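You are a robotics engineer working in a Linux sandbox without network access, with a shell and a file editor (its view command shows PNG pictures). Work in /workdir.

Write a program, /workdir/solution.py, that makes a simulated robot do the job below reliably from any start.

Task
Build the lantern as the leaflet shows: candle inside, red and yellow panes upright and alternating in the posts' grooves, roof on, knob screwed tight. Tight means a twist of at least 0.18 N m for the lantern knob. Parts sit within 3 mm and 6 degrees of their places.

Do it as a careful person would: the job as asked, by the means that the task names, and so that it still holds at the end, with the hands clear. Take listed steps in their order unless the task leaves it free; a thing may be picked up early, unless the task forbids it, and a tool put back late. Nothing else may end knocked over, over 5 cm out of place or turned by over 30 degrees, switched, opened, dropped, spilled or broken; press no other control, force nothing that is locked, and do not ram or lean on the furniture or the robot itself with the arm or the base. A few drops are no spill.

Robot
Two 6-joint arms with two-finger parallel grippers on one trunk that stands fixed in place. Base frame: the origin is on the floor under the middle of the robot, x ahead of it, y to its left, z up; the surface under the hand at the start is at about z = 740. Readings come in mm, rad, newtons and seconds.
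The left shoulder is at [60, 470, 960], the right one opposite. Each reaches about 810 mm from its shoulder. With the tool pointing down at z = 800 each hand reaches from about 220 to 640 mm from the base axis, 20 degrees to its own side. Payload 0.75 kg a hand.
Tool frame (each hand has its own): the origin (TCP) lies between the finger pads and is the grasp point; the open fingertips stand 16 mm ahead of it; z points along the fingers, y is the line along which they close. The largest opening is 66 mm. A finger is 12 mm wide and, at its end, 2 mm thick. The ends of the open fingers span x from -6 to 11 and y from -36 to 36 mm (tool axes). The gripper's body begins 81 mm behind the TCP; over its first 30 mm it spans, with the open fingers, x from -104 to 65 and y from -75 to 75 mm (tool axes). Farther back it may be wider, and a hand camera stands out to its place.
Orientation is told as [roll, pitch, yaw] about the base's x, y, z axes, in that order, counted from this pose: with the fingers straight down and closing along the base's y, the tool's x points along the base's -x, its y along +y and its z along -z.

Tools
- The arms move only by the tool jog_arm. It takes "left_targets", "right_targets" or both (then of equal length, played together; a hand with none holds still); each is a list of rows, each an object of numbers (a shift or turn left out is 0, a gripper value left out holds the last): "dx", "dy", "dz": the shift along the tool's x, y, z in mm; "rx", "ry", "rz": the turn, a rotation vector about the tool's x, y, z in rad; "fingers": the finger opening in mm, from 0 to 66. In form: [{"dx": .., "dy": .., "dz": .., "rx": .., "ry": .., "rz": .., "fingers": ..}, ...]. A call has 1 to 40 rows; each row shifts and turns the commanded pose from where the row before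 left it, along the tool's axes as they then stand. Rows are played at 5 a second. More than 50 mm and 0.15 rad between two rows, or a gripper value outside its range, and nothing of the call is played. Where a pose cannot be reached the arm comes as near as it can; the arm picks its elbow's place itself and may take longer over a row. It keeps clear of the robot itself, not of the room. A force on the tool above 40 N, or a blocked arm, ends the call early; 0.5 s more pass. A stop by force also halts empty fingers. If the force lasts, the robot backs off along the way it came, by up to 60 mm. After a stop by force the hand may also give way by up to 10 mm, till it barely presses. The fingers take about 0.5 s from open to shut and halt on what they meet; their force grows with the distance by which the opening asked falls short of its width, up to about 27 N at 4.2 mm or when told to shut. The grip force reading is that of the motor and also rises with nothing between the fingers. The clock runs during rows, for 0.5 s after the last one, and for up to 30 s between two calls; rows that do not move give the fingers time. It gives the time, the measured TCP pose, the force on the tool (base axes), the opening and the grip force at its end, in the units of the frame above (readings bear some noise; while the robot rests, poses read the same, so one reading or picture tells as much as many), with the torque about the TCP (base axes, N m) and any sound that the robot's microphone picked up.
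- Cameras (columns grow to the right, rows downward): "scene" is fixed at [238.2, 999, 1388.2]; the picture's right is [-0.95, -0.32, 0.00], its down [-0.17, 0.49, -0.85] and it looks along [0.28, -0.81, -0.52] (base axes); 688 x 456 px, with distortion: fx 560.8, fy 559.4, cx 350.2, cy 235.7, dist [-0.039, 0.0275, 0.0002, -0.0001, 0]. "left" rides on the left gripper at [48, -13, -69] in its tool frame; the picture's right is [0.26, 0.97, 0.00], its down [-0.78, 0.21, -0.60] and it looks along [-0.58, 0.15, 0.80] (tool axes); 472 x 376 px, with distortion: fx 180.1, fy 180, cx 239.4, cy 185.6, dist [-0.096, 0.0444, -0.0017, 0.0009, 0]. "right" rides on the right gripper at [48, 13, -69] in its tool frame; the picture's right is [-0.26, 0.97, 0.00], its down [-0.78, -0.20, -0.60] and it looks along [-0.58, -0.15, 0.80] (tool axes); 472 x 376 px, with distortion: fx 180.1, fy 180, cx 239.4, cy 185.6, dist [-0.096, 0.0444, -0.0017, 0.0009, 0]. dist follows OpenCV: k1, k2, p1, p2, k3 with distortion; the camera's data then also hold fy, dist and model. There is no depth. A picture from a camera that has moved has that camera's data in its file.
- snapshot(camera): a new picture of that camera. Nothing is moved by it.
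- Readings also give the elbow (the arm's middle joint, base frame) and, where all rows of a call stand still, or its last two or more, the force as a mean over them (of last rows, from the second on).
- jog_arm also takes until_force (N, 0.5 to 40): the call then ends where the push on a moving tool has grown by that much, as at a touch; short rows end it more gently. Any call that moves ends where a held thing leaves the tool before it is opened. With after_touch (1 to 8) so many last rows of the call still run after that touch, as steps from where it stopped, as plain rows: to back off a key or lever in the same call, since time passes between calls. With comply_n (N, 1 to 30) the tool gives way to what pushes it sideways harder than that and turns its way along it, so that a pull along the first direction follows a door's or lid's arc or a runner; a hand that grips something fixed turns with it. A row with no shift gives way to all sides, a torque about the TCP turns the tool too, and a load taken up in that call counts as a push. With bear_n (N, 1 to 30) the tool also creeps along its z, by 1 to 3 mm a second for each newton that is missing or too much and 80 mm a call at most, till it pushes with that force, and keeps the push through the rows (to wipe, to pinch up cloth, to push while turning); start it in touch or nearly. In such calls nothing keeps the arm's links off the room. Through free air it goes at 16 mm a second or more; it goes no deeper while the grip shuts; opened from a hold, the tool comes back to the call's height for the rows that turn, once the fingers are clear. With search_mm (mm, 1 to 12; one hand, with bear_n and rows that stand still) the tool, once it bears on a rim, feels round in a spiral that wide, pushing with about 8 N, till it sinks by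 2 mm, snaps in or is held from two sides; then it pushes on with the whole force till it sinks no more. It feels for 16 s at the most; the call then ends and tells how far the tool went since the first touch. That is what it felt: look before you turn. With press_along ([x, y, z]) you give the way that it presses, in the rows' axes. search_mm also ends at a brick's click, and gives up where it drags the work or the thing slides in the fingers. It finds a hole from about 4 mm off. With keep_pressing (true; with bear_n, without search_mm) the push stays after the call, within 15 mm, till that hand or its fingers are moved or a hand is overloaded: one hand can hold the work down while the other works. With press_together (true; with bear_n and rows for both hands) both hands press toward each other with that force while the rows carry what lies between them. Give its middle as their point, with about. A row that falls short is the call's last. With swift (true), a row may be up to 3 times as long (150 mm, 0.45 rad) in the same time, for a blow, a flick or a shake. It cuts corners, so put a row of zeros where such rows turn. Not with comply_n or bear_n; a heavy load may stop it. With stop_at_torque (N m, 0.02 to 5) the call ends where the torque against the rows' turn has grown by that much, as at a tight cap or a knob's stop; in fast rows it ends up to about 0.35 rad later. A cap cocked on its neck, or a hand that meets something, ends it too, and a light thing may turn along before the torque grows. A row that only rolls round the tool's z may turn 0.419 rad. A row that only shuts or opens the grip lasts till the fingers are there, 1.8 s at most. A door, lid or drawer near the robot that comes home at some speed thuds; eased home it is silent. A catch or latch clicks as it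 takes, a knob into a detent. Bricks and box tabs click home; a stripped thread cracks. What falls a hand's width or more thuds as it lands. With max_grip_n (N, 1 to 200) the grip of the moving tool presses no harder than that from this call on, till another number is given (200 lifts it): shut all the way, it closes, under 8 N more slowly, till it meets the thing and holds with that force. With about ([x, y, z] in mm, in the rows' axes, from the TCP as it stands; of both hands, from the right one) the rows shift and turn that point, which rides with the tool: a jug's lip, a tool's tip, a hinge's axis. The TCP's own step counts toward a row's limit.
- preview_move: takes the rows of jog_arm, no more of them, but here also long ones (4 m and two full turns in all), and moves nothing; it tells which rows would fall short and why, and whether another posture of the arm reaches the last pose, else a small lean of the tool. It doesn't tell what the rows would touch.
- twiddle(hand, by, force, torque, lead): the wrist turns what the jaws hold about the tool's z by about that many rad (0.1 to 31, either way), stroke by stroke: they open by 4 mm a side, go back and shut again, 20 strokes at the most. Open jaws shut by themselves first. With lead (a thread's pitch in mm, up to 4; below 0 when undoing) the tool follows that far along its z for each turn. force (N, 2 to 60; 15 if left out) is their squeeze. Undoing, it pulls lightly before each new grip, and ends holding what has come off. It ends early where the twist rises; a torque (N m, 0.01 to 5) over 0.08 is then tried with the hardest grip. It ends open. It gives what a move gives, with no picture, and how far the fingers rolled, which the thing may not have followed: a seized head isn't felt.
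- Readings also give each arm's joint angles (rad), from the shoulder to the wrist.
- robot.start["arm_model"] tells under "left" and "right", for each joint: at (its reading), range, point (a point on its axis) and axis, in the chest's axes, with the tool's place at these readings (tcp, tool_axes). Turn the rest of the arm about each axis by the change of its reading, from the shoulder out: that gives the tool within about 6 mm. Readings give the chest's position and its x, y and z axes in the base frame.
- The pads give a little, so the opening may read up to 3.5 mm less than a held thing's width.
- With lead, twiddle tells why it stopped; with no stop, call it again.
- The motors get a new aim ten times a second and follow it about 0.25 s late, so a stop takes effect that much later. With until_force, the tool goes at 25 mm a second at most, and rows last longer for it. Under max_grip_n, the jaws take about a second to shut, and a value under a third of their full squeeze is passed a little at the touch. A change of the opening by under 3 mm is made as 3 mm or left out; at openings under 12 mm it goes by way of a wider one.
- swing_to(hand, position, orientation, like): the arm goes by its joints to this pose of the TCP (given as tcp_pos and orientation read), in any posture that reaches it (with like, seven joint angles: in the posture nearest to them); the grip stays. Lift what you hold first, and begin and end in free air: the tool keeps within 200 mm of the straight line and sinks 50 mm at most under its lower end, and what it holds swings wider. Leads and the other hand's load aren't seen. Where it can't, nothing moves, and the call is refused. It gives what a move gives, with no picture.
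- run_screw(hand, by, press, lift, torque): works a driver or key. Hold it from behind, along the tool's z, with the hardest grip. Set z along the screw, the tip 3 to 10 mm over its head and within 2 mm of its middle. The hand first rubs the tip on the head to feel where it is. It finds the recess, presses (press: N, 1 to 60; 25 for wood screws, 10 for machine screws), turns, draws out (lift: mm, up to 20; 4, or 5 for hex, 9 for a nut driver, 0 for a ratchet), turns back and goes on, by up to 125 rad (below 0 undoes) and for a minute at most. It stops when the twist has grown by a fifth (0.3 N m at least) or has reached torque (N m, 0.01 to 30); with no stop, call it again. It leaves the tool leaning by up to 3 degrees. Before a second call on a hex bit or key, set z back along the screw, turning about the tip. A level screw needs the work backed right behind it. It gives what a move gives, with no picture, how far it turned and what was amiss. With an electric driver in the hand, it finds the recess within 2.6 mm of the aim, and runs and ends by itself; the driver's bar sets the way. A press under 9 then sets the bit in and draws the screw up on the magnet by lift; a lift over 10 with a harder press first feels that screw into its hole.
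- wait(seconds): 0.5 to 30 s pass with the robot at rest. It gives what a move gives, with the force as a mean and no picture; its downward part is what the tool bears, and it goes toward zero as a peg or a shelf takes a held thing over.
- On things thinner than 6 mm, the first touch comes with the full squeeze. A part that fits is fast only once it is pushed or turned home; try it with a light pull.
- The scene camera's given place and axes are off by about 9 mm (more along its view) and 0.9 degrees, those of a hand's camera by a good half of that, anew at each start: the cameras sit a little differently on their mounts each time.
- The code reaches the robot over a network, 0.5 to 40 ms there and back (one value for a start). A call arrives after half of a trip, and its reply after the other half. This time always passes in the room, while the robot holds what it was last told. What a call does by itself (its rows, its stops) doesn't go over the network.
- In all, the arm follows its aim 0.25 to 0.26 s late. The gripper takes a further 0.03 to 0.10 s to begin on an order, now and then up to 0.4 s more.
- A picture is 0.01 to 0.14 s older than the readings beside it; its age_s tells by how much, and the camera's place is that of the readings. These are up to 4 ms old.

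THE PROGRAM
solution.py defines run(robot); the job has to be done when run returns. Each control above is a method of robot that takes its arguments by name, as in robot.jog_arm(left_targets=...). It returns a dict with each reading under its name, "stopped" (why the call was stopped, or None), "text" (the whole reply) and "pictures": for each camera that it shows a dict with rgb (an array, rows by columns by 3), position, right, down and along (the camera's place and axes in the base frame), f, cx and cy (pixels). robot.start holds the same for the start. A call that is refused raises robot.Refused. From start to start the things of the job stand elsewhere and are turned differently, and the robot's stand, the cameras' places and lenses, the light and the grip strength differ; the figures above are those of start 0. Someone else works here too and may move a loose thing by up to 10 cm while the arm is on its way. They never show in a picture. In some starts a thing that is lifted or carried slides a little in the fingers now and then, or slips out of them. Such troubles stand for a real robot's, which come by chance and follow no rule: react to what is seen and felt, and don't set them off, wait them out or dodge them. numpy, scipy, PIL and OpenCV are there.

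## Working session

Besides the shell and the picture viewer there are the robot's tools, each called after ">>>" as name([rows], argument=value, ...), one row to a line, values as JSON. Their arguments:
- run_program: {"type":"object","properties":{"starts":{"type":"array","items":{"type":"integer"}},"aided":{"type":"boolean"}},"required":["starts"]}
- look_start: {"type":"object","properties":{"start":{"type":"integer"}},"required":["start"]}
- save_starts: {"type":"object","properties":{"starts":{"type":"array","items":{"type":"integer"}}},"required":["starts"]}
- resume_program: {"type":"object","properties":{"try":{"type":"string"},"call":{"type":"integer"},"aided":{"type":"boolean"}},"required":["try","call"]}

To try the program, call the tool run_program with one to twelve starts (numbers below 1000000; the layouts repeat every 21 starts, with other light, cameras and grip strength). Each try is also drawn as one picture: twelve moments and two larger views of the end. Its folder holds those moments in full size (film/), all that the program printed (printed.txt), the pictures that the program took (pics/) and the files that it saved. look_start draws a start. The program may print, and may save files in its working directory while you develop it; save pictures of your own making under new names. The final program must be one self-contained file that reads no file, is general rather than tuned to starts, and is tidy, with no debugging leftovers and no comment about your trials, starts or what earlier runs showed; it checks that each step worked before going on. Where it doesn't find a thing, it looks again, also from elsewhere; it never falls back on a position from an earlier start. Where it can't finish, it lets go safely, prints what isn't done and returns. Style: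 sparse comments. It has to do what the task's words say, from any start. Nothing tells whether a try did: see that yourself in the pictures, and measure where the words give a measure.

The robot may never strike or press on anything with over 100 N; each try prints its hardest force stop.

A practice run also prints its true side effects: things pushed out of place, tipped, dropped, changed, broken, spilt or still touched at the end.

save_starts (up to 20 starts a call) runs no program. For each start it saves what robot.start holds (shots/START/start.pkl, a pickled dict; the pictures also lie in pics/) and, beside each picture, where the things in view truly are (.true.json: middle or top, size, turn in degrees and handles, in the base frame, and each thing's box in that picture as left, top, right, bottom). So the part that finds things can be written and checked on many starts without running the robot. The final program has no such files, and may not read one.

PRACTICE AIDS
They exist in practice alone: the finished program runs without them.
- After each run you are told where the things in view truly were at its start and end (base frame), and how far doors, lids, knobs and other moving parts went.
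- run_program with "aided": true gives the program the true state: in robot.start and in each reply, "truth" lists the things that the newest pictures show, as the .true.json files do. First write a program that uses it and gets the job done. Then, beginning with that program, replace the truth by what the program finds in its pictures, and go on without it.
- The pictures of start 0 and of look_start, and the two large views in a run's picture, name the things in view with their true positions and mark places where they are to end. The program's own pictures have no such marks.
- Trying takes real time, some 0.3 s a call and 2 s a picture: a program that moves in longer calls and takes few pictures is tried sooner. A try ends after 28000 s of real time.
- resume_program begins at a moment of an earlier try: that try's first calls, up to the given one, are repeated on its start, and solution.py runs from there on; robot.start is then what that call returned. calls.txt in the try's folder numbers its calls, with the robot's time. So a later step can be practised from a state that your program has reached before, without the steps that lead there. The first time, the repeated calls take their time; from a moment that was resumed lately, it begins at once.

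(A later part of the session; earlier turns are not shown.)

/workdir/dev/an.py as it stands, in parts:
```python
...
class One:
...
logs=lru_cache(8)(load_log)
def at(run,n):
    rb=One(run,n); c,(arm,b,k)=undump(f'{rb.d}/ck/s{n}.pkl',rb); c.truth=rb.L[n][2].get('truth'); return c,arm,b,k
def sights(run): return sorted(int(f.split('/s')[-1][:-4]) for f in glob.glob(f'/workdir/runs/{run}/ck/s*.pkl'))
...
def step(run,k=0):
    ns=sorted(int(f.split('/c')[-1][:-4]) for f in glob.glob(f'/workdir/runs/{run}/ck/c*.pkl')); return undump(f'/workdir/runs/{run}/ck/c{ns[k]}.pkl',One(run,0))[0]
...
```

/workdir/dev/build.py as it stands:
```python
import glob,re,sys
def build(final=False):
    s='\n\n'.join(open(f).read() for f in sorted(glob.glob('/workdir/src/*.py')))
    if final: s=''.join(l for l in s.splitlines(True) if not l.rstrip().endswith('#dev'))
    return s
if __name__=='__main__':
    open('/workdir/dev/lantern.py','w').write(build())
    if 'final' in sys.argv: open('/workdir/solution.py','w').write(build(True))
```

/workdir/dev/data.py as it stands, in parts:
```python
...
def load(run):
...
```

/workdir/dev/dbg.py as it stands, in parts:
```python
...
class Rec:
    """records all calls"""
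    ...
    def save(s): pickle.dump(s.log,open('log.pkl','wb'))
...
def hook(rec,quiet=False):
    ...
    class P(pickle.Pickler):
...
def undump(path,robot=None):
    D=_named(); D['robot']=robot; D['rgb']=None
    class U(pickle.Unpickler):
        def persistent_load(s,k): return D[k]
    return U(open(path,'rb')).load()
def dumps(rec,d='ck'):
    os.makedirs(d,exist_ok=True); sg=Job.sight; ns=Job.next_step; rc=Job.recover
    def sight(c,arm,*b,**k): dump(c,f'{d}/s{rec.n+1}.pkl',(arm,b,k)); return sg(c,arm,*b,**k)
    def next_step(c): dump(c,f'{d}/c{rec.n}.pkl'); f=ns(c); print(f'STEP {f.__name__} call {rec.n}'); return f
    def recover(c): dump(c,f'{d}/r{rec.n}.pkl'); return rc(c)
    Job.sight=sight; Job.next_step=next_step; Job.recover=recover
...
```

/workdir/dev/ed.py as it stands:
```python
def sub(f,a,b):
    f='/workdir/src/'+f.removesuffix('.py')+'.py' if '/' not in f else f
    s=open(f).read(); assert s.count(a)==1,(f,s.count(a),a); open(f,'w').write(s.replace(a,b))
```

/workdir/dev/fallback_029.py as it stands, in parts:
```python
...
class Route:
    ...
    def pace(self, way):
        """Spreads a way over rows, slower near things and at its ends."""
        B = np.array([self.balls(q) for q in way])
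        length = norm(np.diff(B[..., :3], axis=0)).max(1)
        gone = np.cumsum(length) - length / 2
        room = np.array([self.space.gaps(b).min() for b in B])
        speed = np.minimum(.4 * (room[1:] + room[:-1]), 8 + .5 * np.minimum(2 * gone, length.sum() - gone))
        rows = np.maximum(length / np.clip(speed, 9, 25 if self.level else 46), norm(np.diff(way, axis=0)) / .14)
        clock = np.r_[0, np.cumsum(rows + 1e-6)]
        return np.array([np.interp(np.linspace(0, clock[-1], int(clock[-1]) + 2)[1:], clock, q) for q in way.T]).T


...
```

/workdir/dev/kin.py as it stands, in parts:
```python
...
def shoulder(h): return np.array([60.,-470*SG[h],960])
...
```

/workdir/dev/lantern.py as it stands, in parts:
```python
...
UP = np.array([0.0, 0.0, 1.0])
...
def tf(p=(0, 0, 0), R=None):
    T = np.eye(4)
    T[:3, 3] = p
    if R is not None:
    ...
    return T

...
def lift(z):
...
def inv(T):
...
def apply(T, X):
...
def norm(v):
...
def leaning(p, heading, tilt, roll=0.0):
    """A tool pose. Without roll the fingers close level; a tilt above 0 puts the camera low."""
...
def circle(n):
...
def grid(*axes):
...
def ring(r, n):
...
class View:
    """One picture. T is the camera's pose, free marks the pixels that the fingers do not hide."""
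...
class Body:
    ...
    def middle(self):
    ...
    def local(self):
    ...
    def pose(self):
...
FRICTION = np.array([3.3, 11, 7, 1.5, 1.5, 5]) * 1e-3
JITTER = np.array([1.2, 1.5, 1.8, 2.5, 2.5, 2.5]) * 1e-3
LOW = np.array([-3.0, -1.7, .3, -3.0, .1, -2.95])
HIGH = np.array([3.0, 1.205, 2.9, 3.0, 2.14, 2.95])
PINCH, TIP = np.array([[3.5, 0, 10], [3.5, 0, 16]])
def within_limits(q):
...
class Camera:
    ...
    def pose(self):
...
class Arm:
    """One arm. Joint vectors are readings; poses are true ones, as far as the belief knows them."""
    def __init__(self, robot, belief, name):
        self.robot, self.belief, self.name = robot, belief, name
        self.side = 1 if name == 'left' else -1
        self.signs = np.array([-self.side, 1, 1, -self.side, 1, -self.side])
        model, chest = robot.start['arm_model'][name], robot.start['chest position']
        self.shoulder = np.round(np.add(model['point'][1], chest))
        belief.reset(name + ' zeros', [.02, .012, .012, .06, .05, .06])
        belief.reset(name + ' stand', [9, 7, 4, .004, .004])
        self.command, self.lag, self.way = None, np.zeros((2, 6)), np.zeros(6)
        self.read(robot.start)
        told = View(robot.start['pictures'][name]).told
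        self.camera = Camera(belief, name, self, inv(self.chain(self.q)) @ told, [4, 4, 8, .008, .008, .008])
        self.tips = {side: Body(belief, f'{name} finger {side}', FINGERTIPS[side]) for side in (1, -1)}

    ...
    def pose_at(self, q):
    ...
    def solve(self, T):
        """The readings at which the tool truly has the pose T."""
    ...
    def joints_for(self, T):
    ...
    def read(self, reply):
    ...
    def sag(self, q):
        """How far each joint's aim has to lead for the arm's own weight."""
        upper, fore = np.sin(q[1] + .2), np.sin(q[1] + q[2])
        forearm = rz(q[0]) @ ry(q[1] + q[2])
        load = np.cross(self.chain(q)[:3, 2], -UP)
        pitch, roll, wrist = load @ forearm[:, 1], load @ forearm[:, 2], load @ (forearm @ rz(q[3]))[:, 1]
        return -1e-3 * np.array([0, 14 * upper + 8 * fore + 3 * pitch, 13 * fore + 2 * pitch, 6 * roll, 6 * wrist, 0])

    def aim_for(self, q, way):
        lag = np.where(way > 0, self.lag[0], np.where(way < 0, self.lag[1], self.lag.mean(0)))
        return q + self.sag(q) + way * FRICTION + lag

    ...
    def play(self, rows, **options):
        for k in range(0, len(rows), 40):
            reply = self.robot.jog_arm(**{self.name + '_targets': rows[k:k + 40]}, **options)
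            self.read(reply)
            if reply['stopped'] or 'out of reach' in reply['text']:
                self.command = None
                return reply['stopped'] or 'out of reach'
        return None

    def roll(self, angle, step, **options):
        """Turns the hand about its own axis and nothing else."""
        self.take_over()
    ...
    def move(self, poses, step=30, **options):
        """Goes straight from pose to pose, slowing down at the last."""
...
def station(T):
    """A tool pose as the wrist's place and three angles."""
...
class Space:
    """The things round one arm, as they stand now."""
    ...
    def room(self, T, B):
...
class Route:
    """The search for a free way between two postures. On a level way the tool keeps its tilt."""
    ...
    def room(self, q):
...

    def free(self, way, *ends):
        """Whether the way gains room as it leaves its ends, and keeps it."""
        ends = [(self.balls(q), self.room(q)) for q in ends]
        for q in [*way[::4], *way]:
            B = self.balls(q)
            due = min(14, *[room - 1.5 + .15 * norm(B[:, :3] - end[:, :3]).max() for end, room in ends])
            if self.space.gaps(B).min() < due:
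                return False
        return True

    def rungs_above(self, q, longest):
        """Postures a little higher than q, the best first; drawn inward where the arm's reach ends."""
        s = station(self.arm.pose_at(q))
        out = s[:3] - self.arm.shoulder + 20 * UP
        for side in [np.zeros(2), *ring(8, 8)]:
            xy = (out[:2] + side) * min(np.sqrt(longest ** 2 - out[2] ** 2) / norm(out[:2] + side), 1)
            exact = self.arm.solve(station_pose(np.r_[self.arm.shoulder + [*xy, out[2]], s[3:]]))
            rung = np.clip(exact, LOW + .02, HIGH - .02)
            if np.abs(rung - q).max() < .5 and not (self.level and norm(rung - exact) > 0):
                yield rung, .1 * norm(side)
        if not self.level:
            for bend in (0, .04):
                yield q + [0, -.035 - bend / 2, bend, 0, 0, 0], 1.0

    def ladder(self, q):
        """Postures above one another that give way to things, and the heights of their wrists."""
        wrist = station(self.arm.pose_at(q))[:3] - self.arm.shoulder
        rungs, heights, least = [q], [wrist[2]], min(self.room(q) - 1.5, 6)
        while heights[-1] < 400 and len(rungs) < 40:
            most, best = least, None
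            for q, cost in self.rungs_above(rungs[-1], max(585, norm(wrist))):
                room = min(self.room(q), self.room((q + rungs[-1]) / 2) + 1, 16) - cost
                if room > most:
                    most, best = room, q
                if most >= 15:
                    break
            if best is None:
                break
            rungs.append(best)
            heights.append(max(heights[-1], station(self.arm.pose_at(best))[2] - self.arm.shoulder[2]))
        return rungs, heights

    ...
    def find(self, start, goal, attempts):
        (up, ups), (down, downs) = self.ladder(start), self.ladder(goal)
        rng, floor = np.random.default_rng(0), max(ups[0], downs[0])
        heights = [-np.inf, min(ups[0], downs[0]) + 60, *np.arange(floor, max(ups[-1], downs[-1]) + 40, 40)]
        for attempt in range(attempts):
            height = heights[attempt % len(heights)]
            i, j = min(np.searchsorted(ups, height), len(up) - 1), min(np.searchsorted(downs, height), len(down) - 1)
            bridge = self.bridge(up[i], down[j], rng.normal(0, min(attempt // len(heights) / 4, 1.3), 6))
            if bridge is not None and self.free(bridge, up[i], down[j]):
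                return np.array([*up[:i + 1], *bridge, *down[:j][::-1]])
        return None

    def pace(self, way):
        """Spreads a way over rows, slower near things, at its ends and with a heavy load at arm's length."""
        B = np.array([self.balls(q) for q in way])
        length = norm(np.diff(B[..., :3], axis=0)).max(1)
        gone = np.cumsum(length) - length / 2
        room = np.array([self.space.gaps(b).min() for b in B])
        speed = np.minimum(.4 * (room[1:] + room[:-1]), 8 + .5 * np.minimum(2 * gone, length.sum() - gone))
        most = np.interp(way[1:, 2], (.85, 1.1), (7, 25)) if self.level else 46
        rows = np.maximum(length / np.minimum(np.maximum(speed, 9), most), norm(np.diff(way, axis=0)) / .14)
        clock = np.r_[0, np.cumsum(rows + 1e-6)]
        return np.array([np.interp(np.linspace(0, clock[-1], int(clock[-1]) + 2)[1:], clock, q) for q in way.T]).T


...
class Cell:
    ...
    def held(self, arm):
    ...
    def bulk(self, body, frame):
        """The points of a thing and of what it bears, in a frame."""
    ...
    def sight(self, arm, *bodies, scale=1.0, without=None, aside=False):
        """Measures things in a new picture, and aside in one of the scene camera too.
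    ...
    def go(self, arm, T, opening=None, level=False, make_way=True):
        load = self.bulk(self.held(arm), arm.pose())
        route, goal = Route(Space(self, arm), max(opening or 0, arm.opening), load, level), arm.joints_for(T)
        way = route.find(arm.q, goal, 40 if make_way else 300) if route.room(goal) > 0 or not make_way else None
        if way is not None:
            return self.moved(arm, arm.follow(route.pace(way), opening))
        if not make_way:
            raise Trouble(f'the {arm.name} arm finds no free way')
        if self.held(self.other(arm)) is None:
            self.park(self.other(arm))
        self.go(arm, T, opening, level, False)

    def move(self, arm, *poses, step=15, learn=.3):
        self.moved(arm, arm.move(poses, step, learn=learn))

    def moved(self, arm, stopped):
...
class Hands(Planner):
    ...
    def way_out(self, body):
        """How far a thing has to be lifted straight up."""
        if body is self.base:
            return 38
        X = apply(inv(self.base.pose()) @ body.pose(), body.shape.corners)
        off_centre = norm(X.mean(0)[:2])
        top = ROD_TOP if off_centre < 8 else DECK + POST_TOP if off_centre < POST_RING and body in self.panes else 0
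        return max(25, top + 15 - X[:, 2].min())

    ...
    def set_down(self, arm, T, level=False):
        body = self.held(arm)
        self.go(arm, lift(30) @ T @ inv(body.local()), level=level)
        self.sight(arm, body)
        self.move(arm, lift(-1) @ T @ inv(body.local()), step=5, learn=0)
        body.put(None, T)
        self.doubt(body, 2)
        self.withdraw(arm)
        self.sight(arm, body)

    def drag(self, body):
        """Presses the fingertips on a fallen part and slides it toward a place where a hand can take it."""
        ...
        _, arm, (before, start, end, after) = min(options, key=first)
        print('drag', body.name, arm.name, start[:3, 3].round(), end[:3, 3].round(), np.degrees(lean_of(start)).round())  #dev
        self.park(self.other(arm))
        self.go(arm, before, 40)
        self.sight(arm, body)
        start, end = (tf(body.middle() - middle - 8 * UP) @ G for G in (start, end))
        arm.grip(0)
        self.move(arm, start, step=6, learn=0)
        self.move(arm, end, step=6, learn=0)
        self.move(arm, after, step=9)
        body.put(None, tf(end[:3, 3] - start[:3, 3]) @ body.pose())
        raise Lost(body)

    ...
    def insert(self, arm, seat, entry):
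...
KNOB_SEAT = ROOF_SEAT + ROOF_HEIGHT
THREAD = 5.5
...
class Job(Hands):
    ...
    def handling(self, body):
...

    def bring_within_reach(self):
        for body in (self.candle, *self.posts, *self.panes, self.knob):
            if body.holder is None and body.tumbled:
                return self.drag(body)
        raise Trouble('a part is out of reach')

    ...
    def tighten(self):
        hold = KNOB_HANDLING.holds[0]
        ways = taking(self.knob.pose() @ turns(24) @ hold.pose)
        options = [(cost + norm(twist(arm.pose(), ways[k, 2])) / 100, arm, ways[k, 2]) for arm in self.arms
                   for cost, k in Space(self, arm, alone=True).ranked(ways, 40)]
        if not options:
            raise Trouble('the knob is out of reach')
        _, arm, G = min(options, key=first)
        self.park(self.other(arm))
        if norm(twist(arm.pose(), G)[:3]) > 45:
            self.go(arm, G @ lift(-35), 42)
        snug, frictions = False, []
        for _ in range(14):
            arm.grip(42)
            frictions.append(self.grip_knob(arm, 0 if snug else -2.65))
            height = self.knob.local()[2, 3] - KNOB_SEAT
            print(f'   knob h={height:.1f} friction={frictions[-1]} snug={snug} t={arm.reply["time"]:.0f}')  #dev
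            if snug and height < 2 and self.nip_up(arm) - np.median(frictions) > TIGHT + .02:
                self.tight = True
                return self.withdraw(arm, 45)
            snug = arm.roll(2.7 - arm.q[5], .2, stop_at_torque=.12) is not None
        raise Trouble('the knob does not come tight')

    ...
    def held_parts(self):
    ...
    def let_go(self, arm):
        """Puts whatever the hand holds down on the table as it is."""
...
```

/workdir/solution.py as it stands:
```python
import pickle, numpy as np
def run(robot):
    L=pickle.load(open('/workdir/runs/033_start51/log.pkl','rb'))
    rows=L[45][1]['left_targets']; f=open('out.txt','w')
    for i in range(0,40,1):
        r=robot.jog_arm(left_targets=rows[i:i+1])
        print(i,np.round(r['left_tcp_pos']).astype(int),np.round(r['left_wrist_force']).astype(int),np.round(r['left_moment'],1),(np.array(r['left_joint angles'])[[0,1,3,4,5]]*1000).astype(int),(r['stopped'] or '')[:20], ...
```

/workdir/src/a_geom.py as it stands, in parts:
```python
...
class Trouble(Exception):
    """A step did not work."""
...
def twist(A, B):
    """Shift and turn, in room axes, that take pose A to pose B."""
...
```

```bash
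cd /workdir; cp dev/probe.py solution.py; tail -4 runs/033_start28/out.txt | cut -c1-100; cd dev; cat > x.py <<'EOF'
from an import *
run='033_start28'; d,L=logs(run)
for n in (42,43,44,47,48,87,88,89,90,91,92):
    k,a,r=L[n]
    if k!='snapshot': print(n,k,list(a)[:1],np.round(r['right_tcp_pos']),np.round(r['right_wrist_force']),np.round(r['right_joint angles'],2),r['right_grip_width'],(r['stopped'] or '')[:20])
c=undump(f'{d}/ck/c50.pkl',One(run,0))[0]; a=c.right
R=Route(Space(c,a,[c.base],alone=True),6,c.bulk(c.base,a.pose()),True); up,h=R.ladder(a.q); print(R.room(a.q),np.round(h),[round(R.room(q)) for q in up],np.array(up)[:,2], c.base.pose()[:3,3])
for f in sorted(glob.glob('/workdir/runs/03[1-3]*')):
    run=f.split('/')[-1]
    for n in sights(run)[:12]:
        c,arm,b,k=at(run,n)
        if b[0] is c.base and c.base.holder is arm:
            q=arm.q; P=lambda q:apply(arm.pose_at(q)@c.base.local(),(0,0,15))[2]
            lever=np.array([(P(q+e*1e-4)-P(q))*1e4 for e in np.eye(6)])
            print(run,((arm.command-q-arm.sag(q)-arm.way*FRICTION)*1e3).round(),arm.way,lever.round()); break
EOF
python3 x.py
```

```text
site [375. 128.] cost 3.8 now inf []
  TROUBLE 86 a part is out of reach @arrange/shift/bring_within_reach
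Not done: candle, posts, panes, roof, knob, tightening; a part is out of reach.
END n=92 t=194.2 cpu=59
42 jog_arm ['right_targets'] [ 630. -116.  926.] [-7. -5.  2.] [ 0.52  0.76  0.    1.01  0.21  0.68 -0.33] 5.8 
43 jog_arm ['right_targets'] [ 626. -118.  940.] [ -1.  -0. -11.] [ 0.52  0.76  0.    0.95  0.18  0.79 -0.29] 5.8 
44 jog_arm ['right_targets'] [ 614. -126.  984.] [ 2.  2. -2.] [ 0.52  0.76  0.    0.76  0.14  1.08 -0.23] 5.8 stopped in row 17 (r
47 swing_to ['hand'] [ 613. -126.  980.] [-3. -1. -5.] [ 0.52  0.76  0.    0.77  0.14  1.08 -0.24] 5.8 
48 jog_arm ['right_targets'] [ 597. -137.  972.] [ 0. -0. -3.] [ 0.52  0.76  0.    0.75  0.13  1.2  -0.21] 5.8 stopped in row 10 (r
87 swing_to ['hand'] [ 596. -137.  968.] [ 3.  2. -3.] [ 0.52  0.76  0.    0.76  0.13  1.2  -0.21] 5.8 
88 jog_arm ['right_targets'] [ 595. -138.  963.] [-18. -11. -11.] [ 0.52  0.78  0.    0.74  0.13  1.23 -0.21] 5.8 
89 jog_arm ['right_targets'] [ 597. -138.  938.] [13.  8. -2.] [ 0.52  0.78  0.    0.83  0.13  1.13 -0.22] 5.8 
90 jog_arm ['right_targets'] [ 598. -137.  943.] [15.  8.  0.] [ 0.52  0.77  0.    0.84  0.13  1.12 -0.23] 19.8 
91 jog_arm ['right_targets'] [ 588. -148.  972.] [15. 10.  1.] [ 0.51  0.69  0.    0.88  0.13  1.16 -0.24] 19.8 
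92 jog_arm ['right_targets'] [ 330. -521. 1054.] [ 6. -1.  2.] [-0.19 -0.29  0.    1.9   0.01  1.52 -0.21] 19.8 
5.470839049264441 [193.] [5] [0.75] [ 557.45 -158.2   792.74]
031_start11 [ -4. -27.   5.  14.  -2.  -7.] [-1. -1.  1.  1.  1. -1.] [  -0. -493. -275.  101.   26.    2.]
031_start13 [ -1. -11.   0. -16.   4.  -0.] [-1. -1. -1.  1.  1.  1.] [   1. -516. -274. -142.   36.   -1.]
031_start15 [  1. -16. -11. -11.   1.   2.] [ 1. -1.  1. -1. -1.  1.] [  -3. -430. -264.  -98.   34.   -2.]
031_start17 [ -3. -25.  -1.   9.   6.   0.] [-1. -1.  1. -1.  1. -1.] [  -0. -437. -223.   83.   71.    2.]
031_start7 [ -1.  -6. -19.  -7.  -9.  -4.] [ 1.  1.  1. -1. -1.  1.] [   0. -663. -415.  -68.  -99.   -1.]
032_start26 [ -3. -10.  -1.  11.  -1.  -0.] [ 1.  1.  1.  1. -1. -1.] [   1. -361. -233.   91.   56.    1.]
032_start29 [  2. -12.   1.  17.   6.   6.] [-1.  1.  1. -1. -1. -1.] [   2. -332. -187.  110.   97.    2.]
032_start31 [  1. -18.   2.  13.  -2.   4.] [-1.  1.  1. -1. -1. -1.] [  -2. -463. -252.   95.   46.    1.]
032_start35 [ -1. -13.   3. -13.   4.   4.] [ 1.  1.  1.  1. -1.  1.] [  -1. -380. -216.  -78.   72.   -1.]
032_start37 [  1. -11.  -0. -11.   2.   3.] [ 1.  1.  1.  1. -1.  1.] [  -2. -463. -252.  -95.   46.   -1.]
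033_start22 [ -2. -36.  13.  -5.  -7.   5.] [-1. -1.  1.  1.  1.  1.] [  -5. -459. -235.  -95.   61.   -2.]
033_start32 [ -4. -29.  -1.  -8.   4.  -2.] [-1. -1.  1.  1.  1.  1.] [  -3. -494. -252.  -99.   46.   -2.]
033_start33 [ -4. -21.  -5.  16.   8.  -2.] [-1. -1.  1.  1.  1. -1.] [   1. -457. -260.  134.   52.    2.]
033_start42 [ -0. -16.   1.  10.  -2.   1.] [-1.  1.  1. -1. -1. -1.] [  -1. -467. -237.   88.   59.    2.]
033_start51 [  0. -13.  -0.  19.   2.  -1.] [ 1.  1.  1. -1. -1. -1.] [  -1. -450. -240.  131.   63.    2.]
```

```bash
cd /workdir/dev && cat > e.py <<'EOF'
from ed import sub
sub('e_space','''"""Spreads a way over rows, slower near things, at its ends and with a heavy load at arm's length."""''','''"""Spreads a way over rows, slower near things and at its ends."""''')
sub('e_space','''        most = np.interp(way[1:, 2], (.85, 1.1), (7, 25)) if self.level else 46
        rows = np.maximum(length / np.minimum(np.maximum(speed, 9), most), norm(np.diff(way, axis=0)) / .14)
''','''        rows = np.maximum(length / np.clip(speed, 9, 25 if self.level else 46), norm(np.diff(way, axis=0)) / .14)
''')
sub('e_space','''    def rungs_above(self, q, longest):
        """Postures a little higher than q, the best first; drawn inward where the arm's reach ends."""
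        s = station(self.arm.pose_at(q))
        out = s[:3] - self.arm.shoulder + 20 * UP
        for side in [np.zeros(2), *ring(8, 8)]:
''','''    def rungs_above(self, q):
        """Postures a little higher than q, the best first; drawn inward where the arm's reach ends."""
        s = station(self.arm.pose_at(q))
        out, length = s[:3] - self.arm.shoulder + 20 * UP, norm(s[:3] - self.arm.shoulder) + .4 * self.level
        lengths = sorted({max(length, 555 if self.level else 585), max(length, 585)})
        for longest, side in product(lengths, [np.zeros(2), *ring(8, 8)]):
''')
sub('e_space','yield rung, .1 * norm(side)','yield rung, .1 * norm(side) + (longest > lengths[0])')
sub('e_space','''        wrist = station(self.arm.pose_at(q))[:3] - self.arm.shoulder
        rungs, heights, least = [q], [wrist[2]], min(self.room(q) - 1.5, 6)
''','''        rungs, heights, least = [q], [self.height(q)], min(self.room(q) - 1.5, 6)
''')
sub('e_space','self.rungs_above(rungs[-1], max(585, norm(wrist))):','self.rungs_above(rungs[-1]):')
sub('e_space','station(self.arm.pose_at(best))[2] - self.arm.shoulder[2]))','self.height(best)))')
sub('e_space','''    def free(self, way''','''    def height(self, q):
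        return station(self.arm.pose_at(q))[2] - self.arm.shoulder[2]

    def free(self, way''')
sub('e_space','''        for attempt in range(attempts):
            height = heights[attempt % len(heights)]
            i, j = min(np.searchsorted(ups, height), len(up) - 1), min(np.searchsorted(downs, height), len(down) - 1)
''','''        # If a stretched, laden arm starts its shoulder and its elbow at once, their friction reads as a collision.
        head_start = 2 if self.level and start[2] < 1.15 else 0
        for attempt in range(attempts):
            height = heights[attempt % len(heights)]
            i = min(max(np.searchsorted(ups, height), head_start), len(up) - 1)
            j = min(np.searchsorted(downs, height), len(down) - 1)
''')
sub('d_arm','''JITTER =''','''LADEN_FRICTION, LADEN_SAG = np.array([[1, 1.6, 1.7, 1, 1, 1], [1, 2.1, 1.9, 4.5, 3.5, 1]])
JITTER =''')
sub('d_arm','self.command, self.lag, self.way = None, np.zeros((2, 6)), np.zeros(6)','self.command, self.lag, self.way, self.laden = None, np.zeros((2, 6)), np.zeros(6), False')
sub('d_arm','''has to lead for the arm's own weight."""''','''has to lead for the arm's own weight and, when laden, that of the base."""''')
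sub('d_arm','''        return -1e-3 * np.array([0, 14 * upper + 8 * fore + 3 * pitch, 13 * fore + 2 * pitch, 6 * roll, 6 * wrist, 0])
''','''        own = -1e-3 * np.array([0, 14 * upper + 8 * fore + 3 * pitch, 13 * fore + 2 * pitch, 6 * roll, 6 * wrist, 0])
        return own * (LADEN_SAG if self.laden else 1)
''')
sub('d_arm','return q + self.sag(q) + way * FRICTION + lag','return q + self.sag(q) + way * FRICTION * (LADEN_FRICTION if self.laden else 1) + lag')
sub('f_cell','''        load = self.bulk(self.held(arm), arm.pose())
''','''        load, arm.laden = self.bulk(self.held(arm), arm.pose()), self.base.holder is arm
''')
sub('f_cell','''        self.moved(arm, arm.move(poses''','''        arm.laden = self.base.holder is arm
        self.moved(arm, arm.move(poses''')
sub('h_skills','self.move(arm, lift(-1) @ T @ inv(body.local()), step=5, learn=0)','self.move(arm, lift(-9 if arm.laden else -1) @ T @ inv(body.local()), step=5, learn=0)')
sub('h_skills','''        if body is self.base:
            return 38
''','''        if body is self.base:
            return 25
''')
sub('i_job','''    def bring_within_reach(self):
''','''    def bring_within_reach(self):
        for body in self.held_parts():
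            holder, seat = body.home
            return self.let_go(body.holder) if holder else self.set_down(body.holder, seat, self.handling(body).level)
''')
sub('i_job','''        snug, frictions = False, []
''','''        snug, frictions, heights = False, [], []
''')
sub('i_job','''            height = self.knob.local()[2, 3] - KNOB_SEAT
''','''            heights.append(self.knob.local()[2, 3] - KNOB_SEAT)
''')
sub('i_job','h={height:.1f}','h={heights[-1]:.1f}')
sub('i_job','''            if snug and height < 2 and self.nip_up''','''            run_down = heights[-1] < max(.6 * THREAD, max(heights) - .6 * THREAD)
            if snug and run_down and self.nip_up''')
EOF
python3 e.py && cd .. && python3 dev/build.py && for f in runs/03[0-3]*/out.txt; do grep "knob h=" $f | sed 's/.*h=//; s/ fr.*//' | sed -n '1p;$p' | tr '\n' '>'; echo -n " $(grep -c 'knob h=' $f) | "; done; echo; cd dev && python3 mock.py 7 9 8 12 6 0
```

```text
7.2>1.3> 9 |  0 |  0 |  0 |  0 | 8.2>1.0> 9 |  0 | 7.8>1.5> 9 |  0 |  0 |  0 |  0 | 7.8>1.3> 9 | 7.0>1.8> 9 | 6.8>1.3> 10 | 7.7>1.4> 9 | 7.4>0.2> 9 | 7.5>1.1> 9 | 6.8>1.4> 9 |  0 | 7.1>2.0> 9 |  0 | 8.4>2.0> 119 | 6.3>1.3> 9 | 
7 ok cpu47 move659s | site [386. 125.] cost 3.9 now inf [] base:1.7/r40 site [386. 125.] cost -5.6 now 0.4 [] candle:1.4/r-48 pane:7.3/r-60>l22 knob:6.7/r-128>l0
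9 ok cpu65 move805s | site [536. 418.] cost 6.7 now inf [] base:1.4/l-45 site [536. 418.] cost -5.5 now 0.5 [] candle:8.0/r-48>l60 roof:2.4/l30 knob:8.9/r-110>l0
8 ok cpu58 move739s | site [419. 489.] cost 4.8 now inf [] base:0.6/l-45 site [419. 489.] cost -5.9 now 0.1 [] candle:1.1/l-54 pane:9.5/r-45>l35 pane:9.6/r-45>l35 pane:9.9/r-45>l35 pane:7.1/r70>l-12 knob:9.8/r110>l0
6 ok cpu36 move808s | site [477. 608.] cost 5.1 now inf [] base:0.7/l-45 site [477. 608.] cost -5.8 now 0.2 [] candle:1.1/l-54 knob:8.8/r-110>l0
12 ok cpu82 move791s | site [460. 189.] cost 2.1 now inf [] base:0.7/l-45 site [460. 189.] cost -5.2 now 0.8 [] candle:10.9/r54>l60 knob:8.8/r-60@646.-319. knob:7.9/r-128>l0
0 ok cpu26 move661s | site [430. 172.] cost 4.0 now inf [] base:0.7/l-45 site [430. 172.] cost -5.5 now 0.5 [] candle:7.9/r-48>l60 pane:7.1/r78>l-12 knob:6.9/r110>l0
```

```bash
cd /workdir/dev && cat > e.py <<'EOF'
from ed import sub
sub('h_skills','''        touches = [leaning(top + 2.5 * UP, heading, tilt) @ tf(-TIP)
                   for heading, tilt in grid(circle(16), np.radians([0, -20, 20, -35, 40, -45, 55]))]
''','''        touches = [[leaning(top + 2.5 * UP, heading, tilt * share) @ tf(-TIP) for share in (1, ease)]
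                   for heading, tilt, ease in grid(circle(24), np.radians([0, -20, 20, -35, 40, -48, 48, 55]), (1, .7))]
''')
sub('h_skills','''                for G in touches:
                    E = tf((*length * way, 0)) @ G
                    ways.append([G @ lift(-40), G, E, E @ lift(-40)])
''','''                for G, E in touches:
                    E = tf((*length * way, 0)) @ E
                    ways.append([lift(35) @ G, G, E, lift(35) @ E])
''')
EOF
python3 e.py && cd .. && python3 dev/build.py && cd dev && cat > x.py <<'EOF'
from an import *
Arm.laden=False
run='033_start33'; d,L=logs(run)
c=undump(f'{d}/ck/c81.pkl',One(run,0))[0]; t=time.time()
def park(*a): raise SystemExit(f'{time.time()-t:.0f}')
c.park=park
c.drag(c.candle)
EOF
python3 x.py; cat > resume.py <<'EOF'
import os; os.environ['OMP_NUM_THREADS']=os.environ['OPENBLAS_NUM_THREADS']='1'
import sys,shutil; sys.path.insert(0,'/workdir/dev')
from dbg import *
CK,UNTIL='033_start33/ck/c81.pkl','candle'
def run(robot):
    rec=Rec(robot); hook(rec,True); dumps(rec); out=sys.stdout; sys.stdout=open('out.txt','w',buffering=1); Arm.laden=False
    c=undump('/workdir/runs/'+CK,rec)[0]; un=Job.undone
    c.overview=View(pickle.load(open('/workdir/runs/'+CK.split('/')[0]+'/log.pkl','rb'))[0][2]['pictures']['scene'])
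    Job.undone=lambda s: un(s) if UNTIL in un(s) else []
    try: c.build()
    finally: rec.save(); sys.stdout=out
EOF
cp resume.py ../solution.py
```

```text
drag candle right [ 706. -138.  788.] [ 634. -267.  790.] [15. 55.  0.]0
```

>>> resume_program(try="033_start33", call=81, aided=true)

```text
start 33: the program crashed; ended at 1369 s after 275 calls; force stops 1, the hardest at 40 N; side effects: none; picture: runs/035_start33/film.png
truly, at the start (base frame, mm): lantern base middle [635.0, 112.0, 840.0], turned -86.0 degrees; battery candle middle [690.0, -76.0, 775.0], turned 12.0 degrees; lantern post middle [411.0, 453.0, 811.0], turned -163.0 degrees; lantern post middle [427.0, 400.0, 811.0], turned -163.0 degrees; lantern post middle [443.0, 347.0, 811.0], turned -163.0 degrees; lantern post middle [459.0, 467.0, 811.0], turned -163.0 degrees; lantern post middle [475.0, 414.0, 811.0], turned -163.0 degrees; lantern post middle [491.0, 361.0, 811.0], turned -163.0 degrees; yellow lantern pane middle [426.0, -91.0, 802.0], turned -85.0 degrees; red lantern pane middle [433.0, -184.0, 802.0], turned -85.0 degrees; yellow lantern pane middle [441.0, -277.0, 802.0], turned -85.0 degrees; red lantern pane middle [490.0, -86.0, 802.0], turned -85.0 degrees; yellow lantern pane middle [497.0, -179.0, 802.0], turned -85.0 degrees; red lantern pane middle [504.0, -272.0, 802.0], turned -85.0 degrees; lantern roof middle [677.0, 486.0, 768.0], turned -17.0 degrees; lantern knob middle [600.0, -83.0, 754.0], turned -108.0 degrees
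truly, at the end (base frame, mm): lantern base middle [463.0, 199.0, 840.0], turned -33.0 degrees; battery candle middle [668.0, -176.0, 756.0], turned 27.0 degrees; lantern post middle [411.0, 453.0, 811.0], turned -163.0 degrees; lantern post middle [427.0, 400.0, 811.0], turned -163.0 degrees; lantern post middle [443.0, 347.0, 811.0], turned -163.0 degrees; lantern post middle [459.0, 467.0, 811.0], turned -163.0 degrees; lantern post middle [475.0, 414.0, 811.0], turned -163.0 degrees; lantern post middle [491.0, 361.0, 811.0], turned -163.0 degrees; yellow lantern pane middle [426.0, -91.0, 802.0], turned -85.0 degrees; red lantern pane middle [433.0, -184.0, 802.0], turned -85.0 degrees; yellow lantern pane middle [441.0, -277.0, 802.0], turned -85.0 degrees; red lantern pane middle [490.0, -86.0, 802.0], turned -85.0 degrees; yellow lantern pane middle [497.0, -179.0, 802.0], turned -85.0 degrees; red lantern pane middle [504.0, -272.0, 802.0], turned -85.0 degrees; lantern roof middle [677.0, 486.0, 768.0], turned -17.0 degrees; lantern knob middle [600.0, -83.0, 754.0], turned -108.0 degrees
Traceback (most recent call last):
  File "solution.py", line 10, in run
    try: c.build()
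         ~~~~~~~^^
  File "/workdir/dev/lantern.py", line 2421, in build
    self.next_step()()
    ~~~~~~~~~~~~~~~~^^
  File "/workdir/dev/lantern.py", line 2266, in arrange
    return self.shift(self.set_aside(self.base, lambda: DONE if self.graspable(body) else None))
           ~~~~~~~~~~^^^^^^^^^^^^^^^^^^^^^^^^^^^^^^^^^^^^^^^^^^^^^^^^^^^^^^^^^^^^^^^^^^^^^^^^^^^
  File "/workdir/dev/lantern.py", line 2143, in shift
    return self.bring_within_reach()
           ~~~~~~~~~~~~~~~~~~~~~~~^^
  File "/workdir/dev/lantern.py", line 2138, in bring_within_reach
    return self.drag(body)
           ~~~~~~~~~^^^^^^
  File "/workdir/dev/lantern.py", line 1987, in drag
    raise Lost(body)
lantern.Lost: the candle is not where it was
```

```bash
cd /workdir; grep -v watch runs/035*/out.txt | cut -c1-130 | head -50
```

```text
STEP arrange call 1
site [459. 197.] cost 24.4 now 0.4 ['candle']
drag candle right [ 706. -138.  788.] [ 634. -267.  790.] [15. 55.  0.]
  TROUBLE 8 the candle is not where it was @arrange/shift/bring_within_reach/drag
    spot candle 0.60@[ 699. -106.] 0.60@[ 697. -104.] 0.59@[ 694. -106.]
    spot candle 0.72@[ 698. -104.] 0.67@[ 699. -104.] 0.67@[ 697. -104.]
STEP arrange call 15
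site [459. 197.] cost 24.4 now 0.4 ['candle']
drag candle right [ 703. -138.  788.] [ 632. -267.  790.] [15. 55.  0.]
  TROUBLE 22 the candle is not where it was @arrange/shift/bring_within_reach/drag
    spot candle 0.59@[ 694. -108.] 0.58@[ 693. -108.] 0.54@[ 688. -111.]
    spot candle 0.73@[ 694. -108.] 0.71@[ 695. -107.] 0.69@[ 696. -108.]
STEP arrange call 29
site [459. 197.] cost 24.4 now 0.4 ['candle']
drag candle right [ 702. -144.  789.] [ 630. -272.  791.] [30. 48.  0.]
  TROUBLE 36 the candle is not where it was @arrange/shift/bring_within_reach/drag
    spot candle 0.57@[ 692. -108.] 0.55@[ 693. -108.] 0.51@[ 691. -109.]
    spot candle 0.69@[ 695. -109.] 0.67@[ 694. -110.] 0.67@[ 695. -108.]
STEP arrange call 43
site [459. 197.] cost 24.4 now 0.4 ['candle']
drag candle right [ 703. -145.  789.] [ 631. -273.  791.] [30. 48.  0.]
  TROUBLE 50 the candle is not where it was @arrange/shift/bring_within_reach/drag
    spot candle 0.62@[ 693. -110.] 0.55@[ 695. -109.] 0.43@[ 688. -113.]
    spot candle 0.70@[ 694. -109.] 0.69@[ 693. -110.] 0.68@[ 694. -109.]
STEP arrange call 57
site [459. 197.] cost 24.4 now 0.4 ['candle']
drag candle right [ 703. -145.  789.] [ 631. -273.  791.] [30. 48.  0.]
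  TROUBLE 64 the candle is not where it was @arrange/shift/bring_within_reach/drag
    spot candle 0.58@[ 690. -110.] 0.55@[ 689. -113.] 0.44@[ 682. -117.]
    spot candle 0.69@[ 689. -113.] 0.69@[ 689. -113.] 0.66@[ 690. -113.]
STEP arrange call 71
site [458. 196.] cost 24.4 now 0.4 ['candle']
drag candle right [ 698. -148.  789.] [ 627. -276.  791.] [30. 48.  0.]
  TROUBLE 78 the candle is not where it was @arrange/shift/bring_within_reach/drag
    spot candle 0.63@[ 690. -114.] 0.61@[ 689. -113.] 0.60@[ 689. -114.]
    spot candle 0.69@[ 691. -112.] 0.69@[ 692. -111.] 0.68@[ 692. -112.]
STEP arrange call 85
site [458. 196.] cost 24.4 now 0.4 ['candle']
drag candle right [ 699. -148.  789.] [ 627. -276.  791.] [30. 48.  0.]
  TROUBLE 92 the candle is not where it was @arrange/shift/bring_within_reach/drag
    spot candle 0.62@[ 686. -115.] 0.61@[ 686. -114.] 0.60@[ 685. -116.]
    spot candle 0.69@[ 689. -114.] 0.68@[ 687. -115.] 0.68@[ 689. -114.]
STEP arrange call 99
site [458. 196.] cost 24.4 now 0.4 ['candle']
drag candle right [ 695. -148.  789.] [ 624. -277.  791.] [15. 48.  0.]
  TROUBLE 106 the candle is not where it was @arrange/shift/bring_within_reach/drag
    spot candle 0.65@[ 681. -119.] 0.64@[ 682. -118.] 0.62@[ 681. -120.]
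    spot candle 0.58@[ 680. -120.] 0.56@[ 681. -120.] 0.56@[ 679. -119.]
STEP arrange call 113
site [458. 197.] cost 24.4 now 0.4 ['candle']
```

```bash
cd /workdir/dev; cat > x.py <<'EOF'
from an import *
run='035_start33'; d,L=logs(run); Arm.laden=False
for n0 in sights(run)[:3]:
    c,a,b,k=at(run,n0)
    with contextlib.redirect_stdout(io.StringIO()): v=c.sight(a,*b)[0]
    print('candle',b[0].middle())
    for n in range(n0+1,n0+5):
        k,x,r=L[n]; a.read(r); print(n,len(x['right_targets']),apply(a.pose(),TIP).round(1),np.round(r['right_wrist_force']),a.q.round(2))
EOF
python3 x.py; ls ../runs/035*/film
```

```text
candle [ 717.29 -134.55  756.8 ]
5 3 [ 714.9 -132.1  814.9] [-3. -4.  3.] [ 0.56  1.08  0.87 -0.77  0.32  0.92]
6 10 [ 719.7 -133.1  777.5] [-6. -4.  7.] [ 0.56  1.17  0.82 -0.89  0.28  1.05]
7 27 [ 641.1 -263.8  763.6] [ 7.  4. -6.] [ 0.38  0.81  1.45 -0.3   0.22  0.4 ]
8 8 [ 638.8 -263.5  804.7] [ 4.  2. -5.] [ 0.38  0.72  1.46 -0.23  0.3   0.32]
candle [ 716.48 -134.75  756.8 ]
19 3 [ 713.5 -133.4  812.1] [-7. -7.  5.] [ 0.56  1.07  0.88 -0.8   0.32  0.95]
20 10 [ 719.5 -132.7  777. ] [-5. -4.  8.] [ 0.56  1.17  0.82 -0.89  0.28  1.05]
21 28 [ 640.7 -265.9  763.2] [ 8.  5. -6.] [ 0.38  0.8   1.45 -0.33  0.22  0.43]
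22 8 [ 637.5 -265.5  806.9] [ 9.  4. -5.] [ 0.38  0.71  1.47 -0.26  0.3   0.35]
candle [ 710.76 -138.26  756.8 ]
33 3 [ 708.7 -138.7  811.8] [-8. -6.  3.] [ 0.48  1.06  0.83  0.05  0.4  -0.06]
34 10 [ 713.7 -136.1  776.1] [-12.  -5.   6.] [ 0.48  1.15  0.79  0.09  0.34 -0.1 ]
35 28 [ 633.9 -268.1  764.6] [10.  3. -4.] [ 0.32  0.81  1.4   0.27  0.38 -0.43]
36 8 [ 635.1 -269.4  808.8] [ 0. -1. -5.] [ 0.31  0.72  1.39  0.23  0.46 -0.37]
00_0s.png
01_60s.png
02_143s.png
03_258s.png
04_392s.png
05_536s.png
06_740s.png
07_854s.png
08_967s.png
09_1077s.png
10_1200s.png
11_1369s.png
```

```bash
cd /workdir/dev && cat > e.py <<'EOF'
from ed import sub
sub('h_skills','''        self.move(arm, end, step=6, learn=0)
''','''        self.moved(arm, arm.move([end], 6, learn=0, bear_n=5, press_along=(-arm.pose()[2, :3]).tolist()))
''')
sub('d_arm','''                return reply['stopped'] or 'out of reach'
        return None
''','''                return reply['stopped'] or 'out of reach'
        if 'bear_n' in options:
            self.command = None
        return None
''')
sub('/workdir/dev/resume.py','''    Job.undone=lambda s: un(s) if UNTIL in un(s) else []''','''    Job.undone=lambda s: un(s) if UNTIL in un(s) and rec.n<110 else []''')
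sub('/workdir/dev/resume.py','''    finally:''','''    except Exception as e: print('EXC',repr(e))
    finally:''')
EOF
python3 e.py && cd .. && python3 dev/build.py && cp dev/resume.py solution.py
```

```text
(no output)
```

>>> resume_program(try="033_start33", call=81, aided=true)

```text
start 33: the program ran to its end; ended at 294 s after 48 calls; force stops 0; side effects: none; picture: runs/036_start33/film.png
truly, at the start (base frame, mm): lantern base middle [635.0, 112.0, 840.0], turned -86.0 degrees; battery candle middle [690.0, -76.0, 775.0], turned 12.0 degrees; lantern post middle [411.0, 453.0, 811.0], turned -163.0 degrees; lantern post middle [427.0, 400.0, 811.0], turned -163.0 degrees; lantern post middle [443.0, 347.0, 811.0], turned -163.0 degrees; lantern post middle [459.0, 467.0, 811.0], turned -163.0 degrees; lantern post middle [475.0, 414.0, 811.0], turned -163.0 degrees; lantern post middle [491.0, 361.0, 811.0], turned -163.0 degrees; yellow lantern pane middle [426.0, -91.0, 802.0], turned -85.0 degrees; red lantern pane middle [433.0, -184.0, 802.0], turned -85.0 degrees; yellow lantern pane middle [441.0, -277.0, 802.0], turned -85.0 degrees; red lantern pane middle [490.0, -86.0, 802.0], turned -85.0 degrees; yellow lantern pane middle [497.0, -179.0, 802.0], turned -85.0 degrees; red lantern pane middle [504.0, -272.0, 802.0], turned -85.0 degrees; lantern roof middle [677.0, 486.0, 768.0], turned -17.0 degrees; lantern knob middle [600.0, -83.0, 754.0], turned -108.0 degrees
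truly, at the end (base frame, mm): lantern base middle [463.0, 199.0, 840.0], turned -33.0 degrees; battery candle middle [724.0, -131.0, 757.0], turned 27.0 degrees; lantern post middle [411.0, 453.0, 811.0], turned -163.0 degrees; lantern post middle [427.0, 400.0, 811.0], turned -163.0 degrees; lantern post middle [443.0, 347.0, 811.0], turned -163.0 degrees; lantern post middle [459.0, 467.0, 811.0], turned -163.0 degrees; lantern post middle [475.0, 414.0, 811.0], turned -163.0 degrees; lantern post middle [491.0, 361.0, 811.0], turned -163.0 degrees; yellow lantern pane middle [497.0, -179.0, 802.0], turned -85.0 degrees; lantern roof middle [677.0, 486.0, 768.0], turned -17.0 degrees; lantern knob middle [600.0, -83.0, 754.0], turned -108.0 degrees; pane holder middle [468.0, -181.0, 751.0], turned -85.0 degrees; post holder middle [451.0, 407.0, 752.0], turned -73.0 degrees; lantern parts carton middle [1015.0, -330.0, 820.0], turned -93.0 degrees
```

```bash
cd /workdir; grep -v "watch\|^site" runs/036*/out.txt | cut -c1-130 | head -40
```

```text
STEP arrange call 1
drag candle right [ 706. -138.  788.] [ 634. -267.  790.] [15. 55.  0.]
  TROUBLE 7 the right arm cannot reach a pose @arrange/shift/bring_within_reach/drag/move/move/joints_for
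  TROUBLE 10 the right arm cannot reach a pose @recover/recover/withdraw/move/move/joints_for
  TROUBLE 12 the right arm cannot reach a pose @recover/recover/withdraw/move/move/joints_for
  TROUBLE 14 the right arm cannot reach a pose @recover/recover/withdraw/move/move/joints_for
  TROUBLE 16 the right arm cannot reach a pose @recover/recover/withdraw/move/move/joints_for
  TROUBLE 18 the right arm cannot reach a pose @recover/recover/withdraw/move/move/joints_for
  TROUBLE 20 the right arm cannot reach a pose @recover/recover/withdraw/move/move/joints_for
  TROUBLE 22 the right arm cannot reach a pose @recover/recover/withdraw/move/move/joints_for
  TROUBLE 24 the right arm cannot reach a pose @recover/recover/withdraw/move/move/joints_for
  TROUBLE 26 the right arm cannot reach a pose @recover/recover/withdraw/move/move/joints_for
  TROUBLE 28 the right arm cannot reach a pose @recover/recover/withdraw/move/move/joints_for
  TROUBLE 30 the right arm cannot reach a pose @recover/recover/withdraw/move/move/joints_for
  TROUBLE 32 the right arm cannot reach a pose @recover/recover/withdraw/move/move/joints_for
  TROUBLE 34 the right arm cannot reach a pose @recover/recover/withdraw/move/move/joints_for
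  TROUBLE 36 the right arm cannot reach a pose @recover/recover/withdraw/move/move/joints_for
  TROUBLE 38 the right arm cannot reach a pose @recover/recover/withdraw/move/move/joints_for
  TROUBLE 40 the right arm cannot reach a pose @recover/recover/withdraw/move/move/joints_for
  TROUBLE 42 the right arm cannot reach a pose @recover/recover/withdraw/move/move/joints_for
  TROUBLE 44 the right arm cannot reach a pose @recover/recover/withdraw/move/move/joints_for
  TROUBLE 46 the right arm cannot reach a pose @recover/recover/withdraw/move/move/joints_for
  TROUBLE 48 the right arm cannot reach a pose @recover/recover/withdraw/move/move/joints_for
EXC Trouble('the right arm cannot reach a pose')
```

```bash
cd /workdir/dev; cat > x.py <<'EOF'
from an import *
run='036_start33'; d,L=logs(run); Arm.laden=False
for n0 in sights(run)[:1]:
    c,a,b,k=at(run,n0)
    with contextlib.redirect_stdout(io.StringIO()): v=c.sight(a,*b)[0]
    print('candle',b[0].middle())
    for n in range(n0+1,n0+7):
        k,x,r=L[n]; a.read(r); print(n,k,list(x),apply(a.pose(),TIP).round(1),np.round(r['right_wrist_force']),a.q.round(2))
    print(L[7][2]['text'][-400:])
EOF
python3 x.py
```

```text
candle [ 717.02 -134.55  756.8 ]
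5 jog_arm ['right_targets'] [ 715.5 -133.8  813.1] [-2. -3.  2.] [ 0.56  1.08  0.87 -0.79  0.32  0.94]
6 jog_arm ['right_targets'] [ 719.3 -132.1  777.7] [-7. -6.  7.] [ 0.56  1.17  0.82 -0.87  0.29  1.03]
7 jog_arm ['right_targets', 'bear_n', 'press_along'] [ 647.8 -229.   744.1] [2. 9. 8.] [ 0.43  0.89  1.43 -0.78  0.07  0.88]
8 wait ['seconds'] [ 647.3 -228.9  743.6] [2. 8. 8.] [ 0.43  0.89  1.43 -0.76  0.07  0.87]
9 swing_to ['hand', 'position', 'like', 'orientation'] [ 648.3 -229.8  744.3] [-2. -2.  1.] [ 0.43  0.89  1.42 -0.7   0.08  0.81]
10 jog_arm ['right_targets'] [ 649.9 -230.   745.7] [ 1.  1. -1.] [ 0.43  0.89  1.42 -0.8   0.08  0.91]

right_moment: [0.26, -0.18, 0.04]
right_grip_width: 0.0
right_grip_force: 14.9
right_joint angles: [0.431, 0.887, 0.0, 1.426, -0.775, 0.073, 0.876]
right_elbow: [304.9, -357.1, 1103.2]
right joints allow a turn about the tool's z of: [2.269, -4.014]
chest position: [-0.1, 0.2, 960.0]
chest axes: [[1.0, 0.0, 0.0001], [0.0, 1.0, -0.0003], [-0.0001, 0.0003, 1.0]]
stops so far: 1, the hardest at 40 N
```

```bash
cd /workdir/dev && cat > e.py <<'EOF'
from ed import sub
sub('d_arm','''        path = self.joints_for(np.array(line[1:]))
        if np.abs(np.diff([self.q, *path], axis=0)).max() > .6:
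            raise Trouble(f'the wrist of the {self.name} arm would flip')
''','''        path = [*np.clip(self.solve(np.array(line[1:-1])), LOW, HIGH), self.joints_for(line[-1])]
        if not np.abs(np.diff([self.q, *path], axis=0)).max() < .6:
            raise Trouble(f'the wrist of the {self.name} arm would flip')
''')
sub('d_arm','within=1.0, tries=5, height=2.0','within=1.0, tries=9, height=2.0')
sub('d_arm','''        for _ in range(tries):
            miss = apply(self.pose_at(goal), point) - apply(self.pose(), point)
            gap = goal - self.q
            if norm(miss[:2]) < within and abs(miss[2]) < height and np.abs(gap).max() < .012:
''','''        for attempt in range(tries):
            miss = apply(self.pose_at(goal), point) - apply(self.pose(), point)
            gap, slant = goal - self.q, norm(twist(self.pose(), self.pose_at(goal))[3:])
            if max(norm(miss[:2]) / within, abs(miss[2]) / height, slant / .015) < max(attempt / 3, 1):
''')
sub('h_skills','''        for T in (arm.pose() @ lift(-distance), lift(distance) @ arm.pose(), arm.pose() @ lift(-20)):
            if within_limits(arm.solve(T)):
                return self.move(arm, T, step=12)
''','''        for T in (arm.pose() @ lift(-distance), lift(distance) @ arm.pose(), arm.pose() @ lift(-20)):
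            with suppress(Trouble):
                return self.move(arm, T, step=12)
''')
EOF
python3 e.py && cd .. && python3 dev/build.py && cp dev/probe.py solution.py && grep -n "class Trouble" -A16 src/a_geom.py; cd dev; cat > x.py <<'EOF'
from an import *
Arm.laden=False
c=step('031_start19',-1); t=time.time()
def park(*a): raise SystemExit(f'{time.time()-t:.0f}')
c.park=park
b=[p for p in c.panes if p.holder is None][0]; print(b.middle(),b.pose()[:3,:3],c.pane_rack.pose()[:2],c.span)
c.drag(b)
EOF
python3 x.py 2>&1 | tail -9; grep -n "out of reach" ../runs/031_start19/out.txt | head -2
```

```text
21:class Trouble(Exception):
22-    """A step did not work."""
23-
24-
25-class Lost(Trouble):
26-    def __init__(self, body):
27-        super().__init__(f'the {body.name} is not where it was')
28-        body.missing = True
29-
30-
31-SETBACKS = Trouble, ValueError
32-
33-
34-# ---------------------------------------------------------------- geometry
35-
36-def rx(a):
37-    c, s = np.cos(a), np.sin(a)
 [  -1.      0.07    0.   -101.98]] [[ 339.45 -274.78]
 [ 733.79  595.95]]
Traceback (most recent call last):
  File "/workdir/dev/x.py", line 7, in <module>
    c.drag(b)
    ~~~~~~^^^
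  File "/workdir/dev/lantern.py", line 1977, in drag
    raise Trouble(f'the {body.name} lies out of reach')
lantern.Trouble: the pane 0 lies out of reach
267:  TROUBLE 497 the pane 0 lies out of reach @mount_pane/fit/bring_within_reach/drag
270:  TROUBLE 499 the pane 0 lies out of reach @mount_pane/fit/bring_within_reach/drag
```

```bash
cd /workdir; rm -rf runs/034* /tmp/x runs/035*/pics runs/035*/ov runs/030_*/pics; cd dev; python3 mock.py 0 7; cmp probe.py ../solution.py
```

```text
7 ok cpu38 move659s | site [386. 125.] cost 3.9 now inf [] base:1.7/r40 site [386. 125.] cost -5.6 now 0.4 [] candle:1.4/r-48 pane:7.3/r-60>l22 knob:6.7/r-128>l0
0 ok cpu38 move661s | site [430. 172.] cost 4.0 now inf [] base:0.7/l-45 site [430. 172.] cost -5.5 now 0.5 [] candle:7.9/r-48>l60 pane:7.1/r78>l-12 knob:6.9/r110>l0
```

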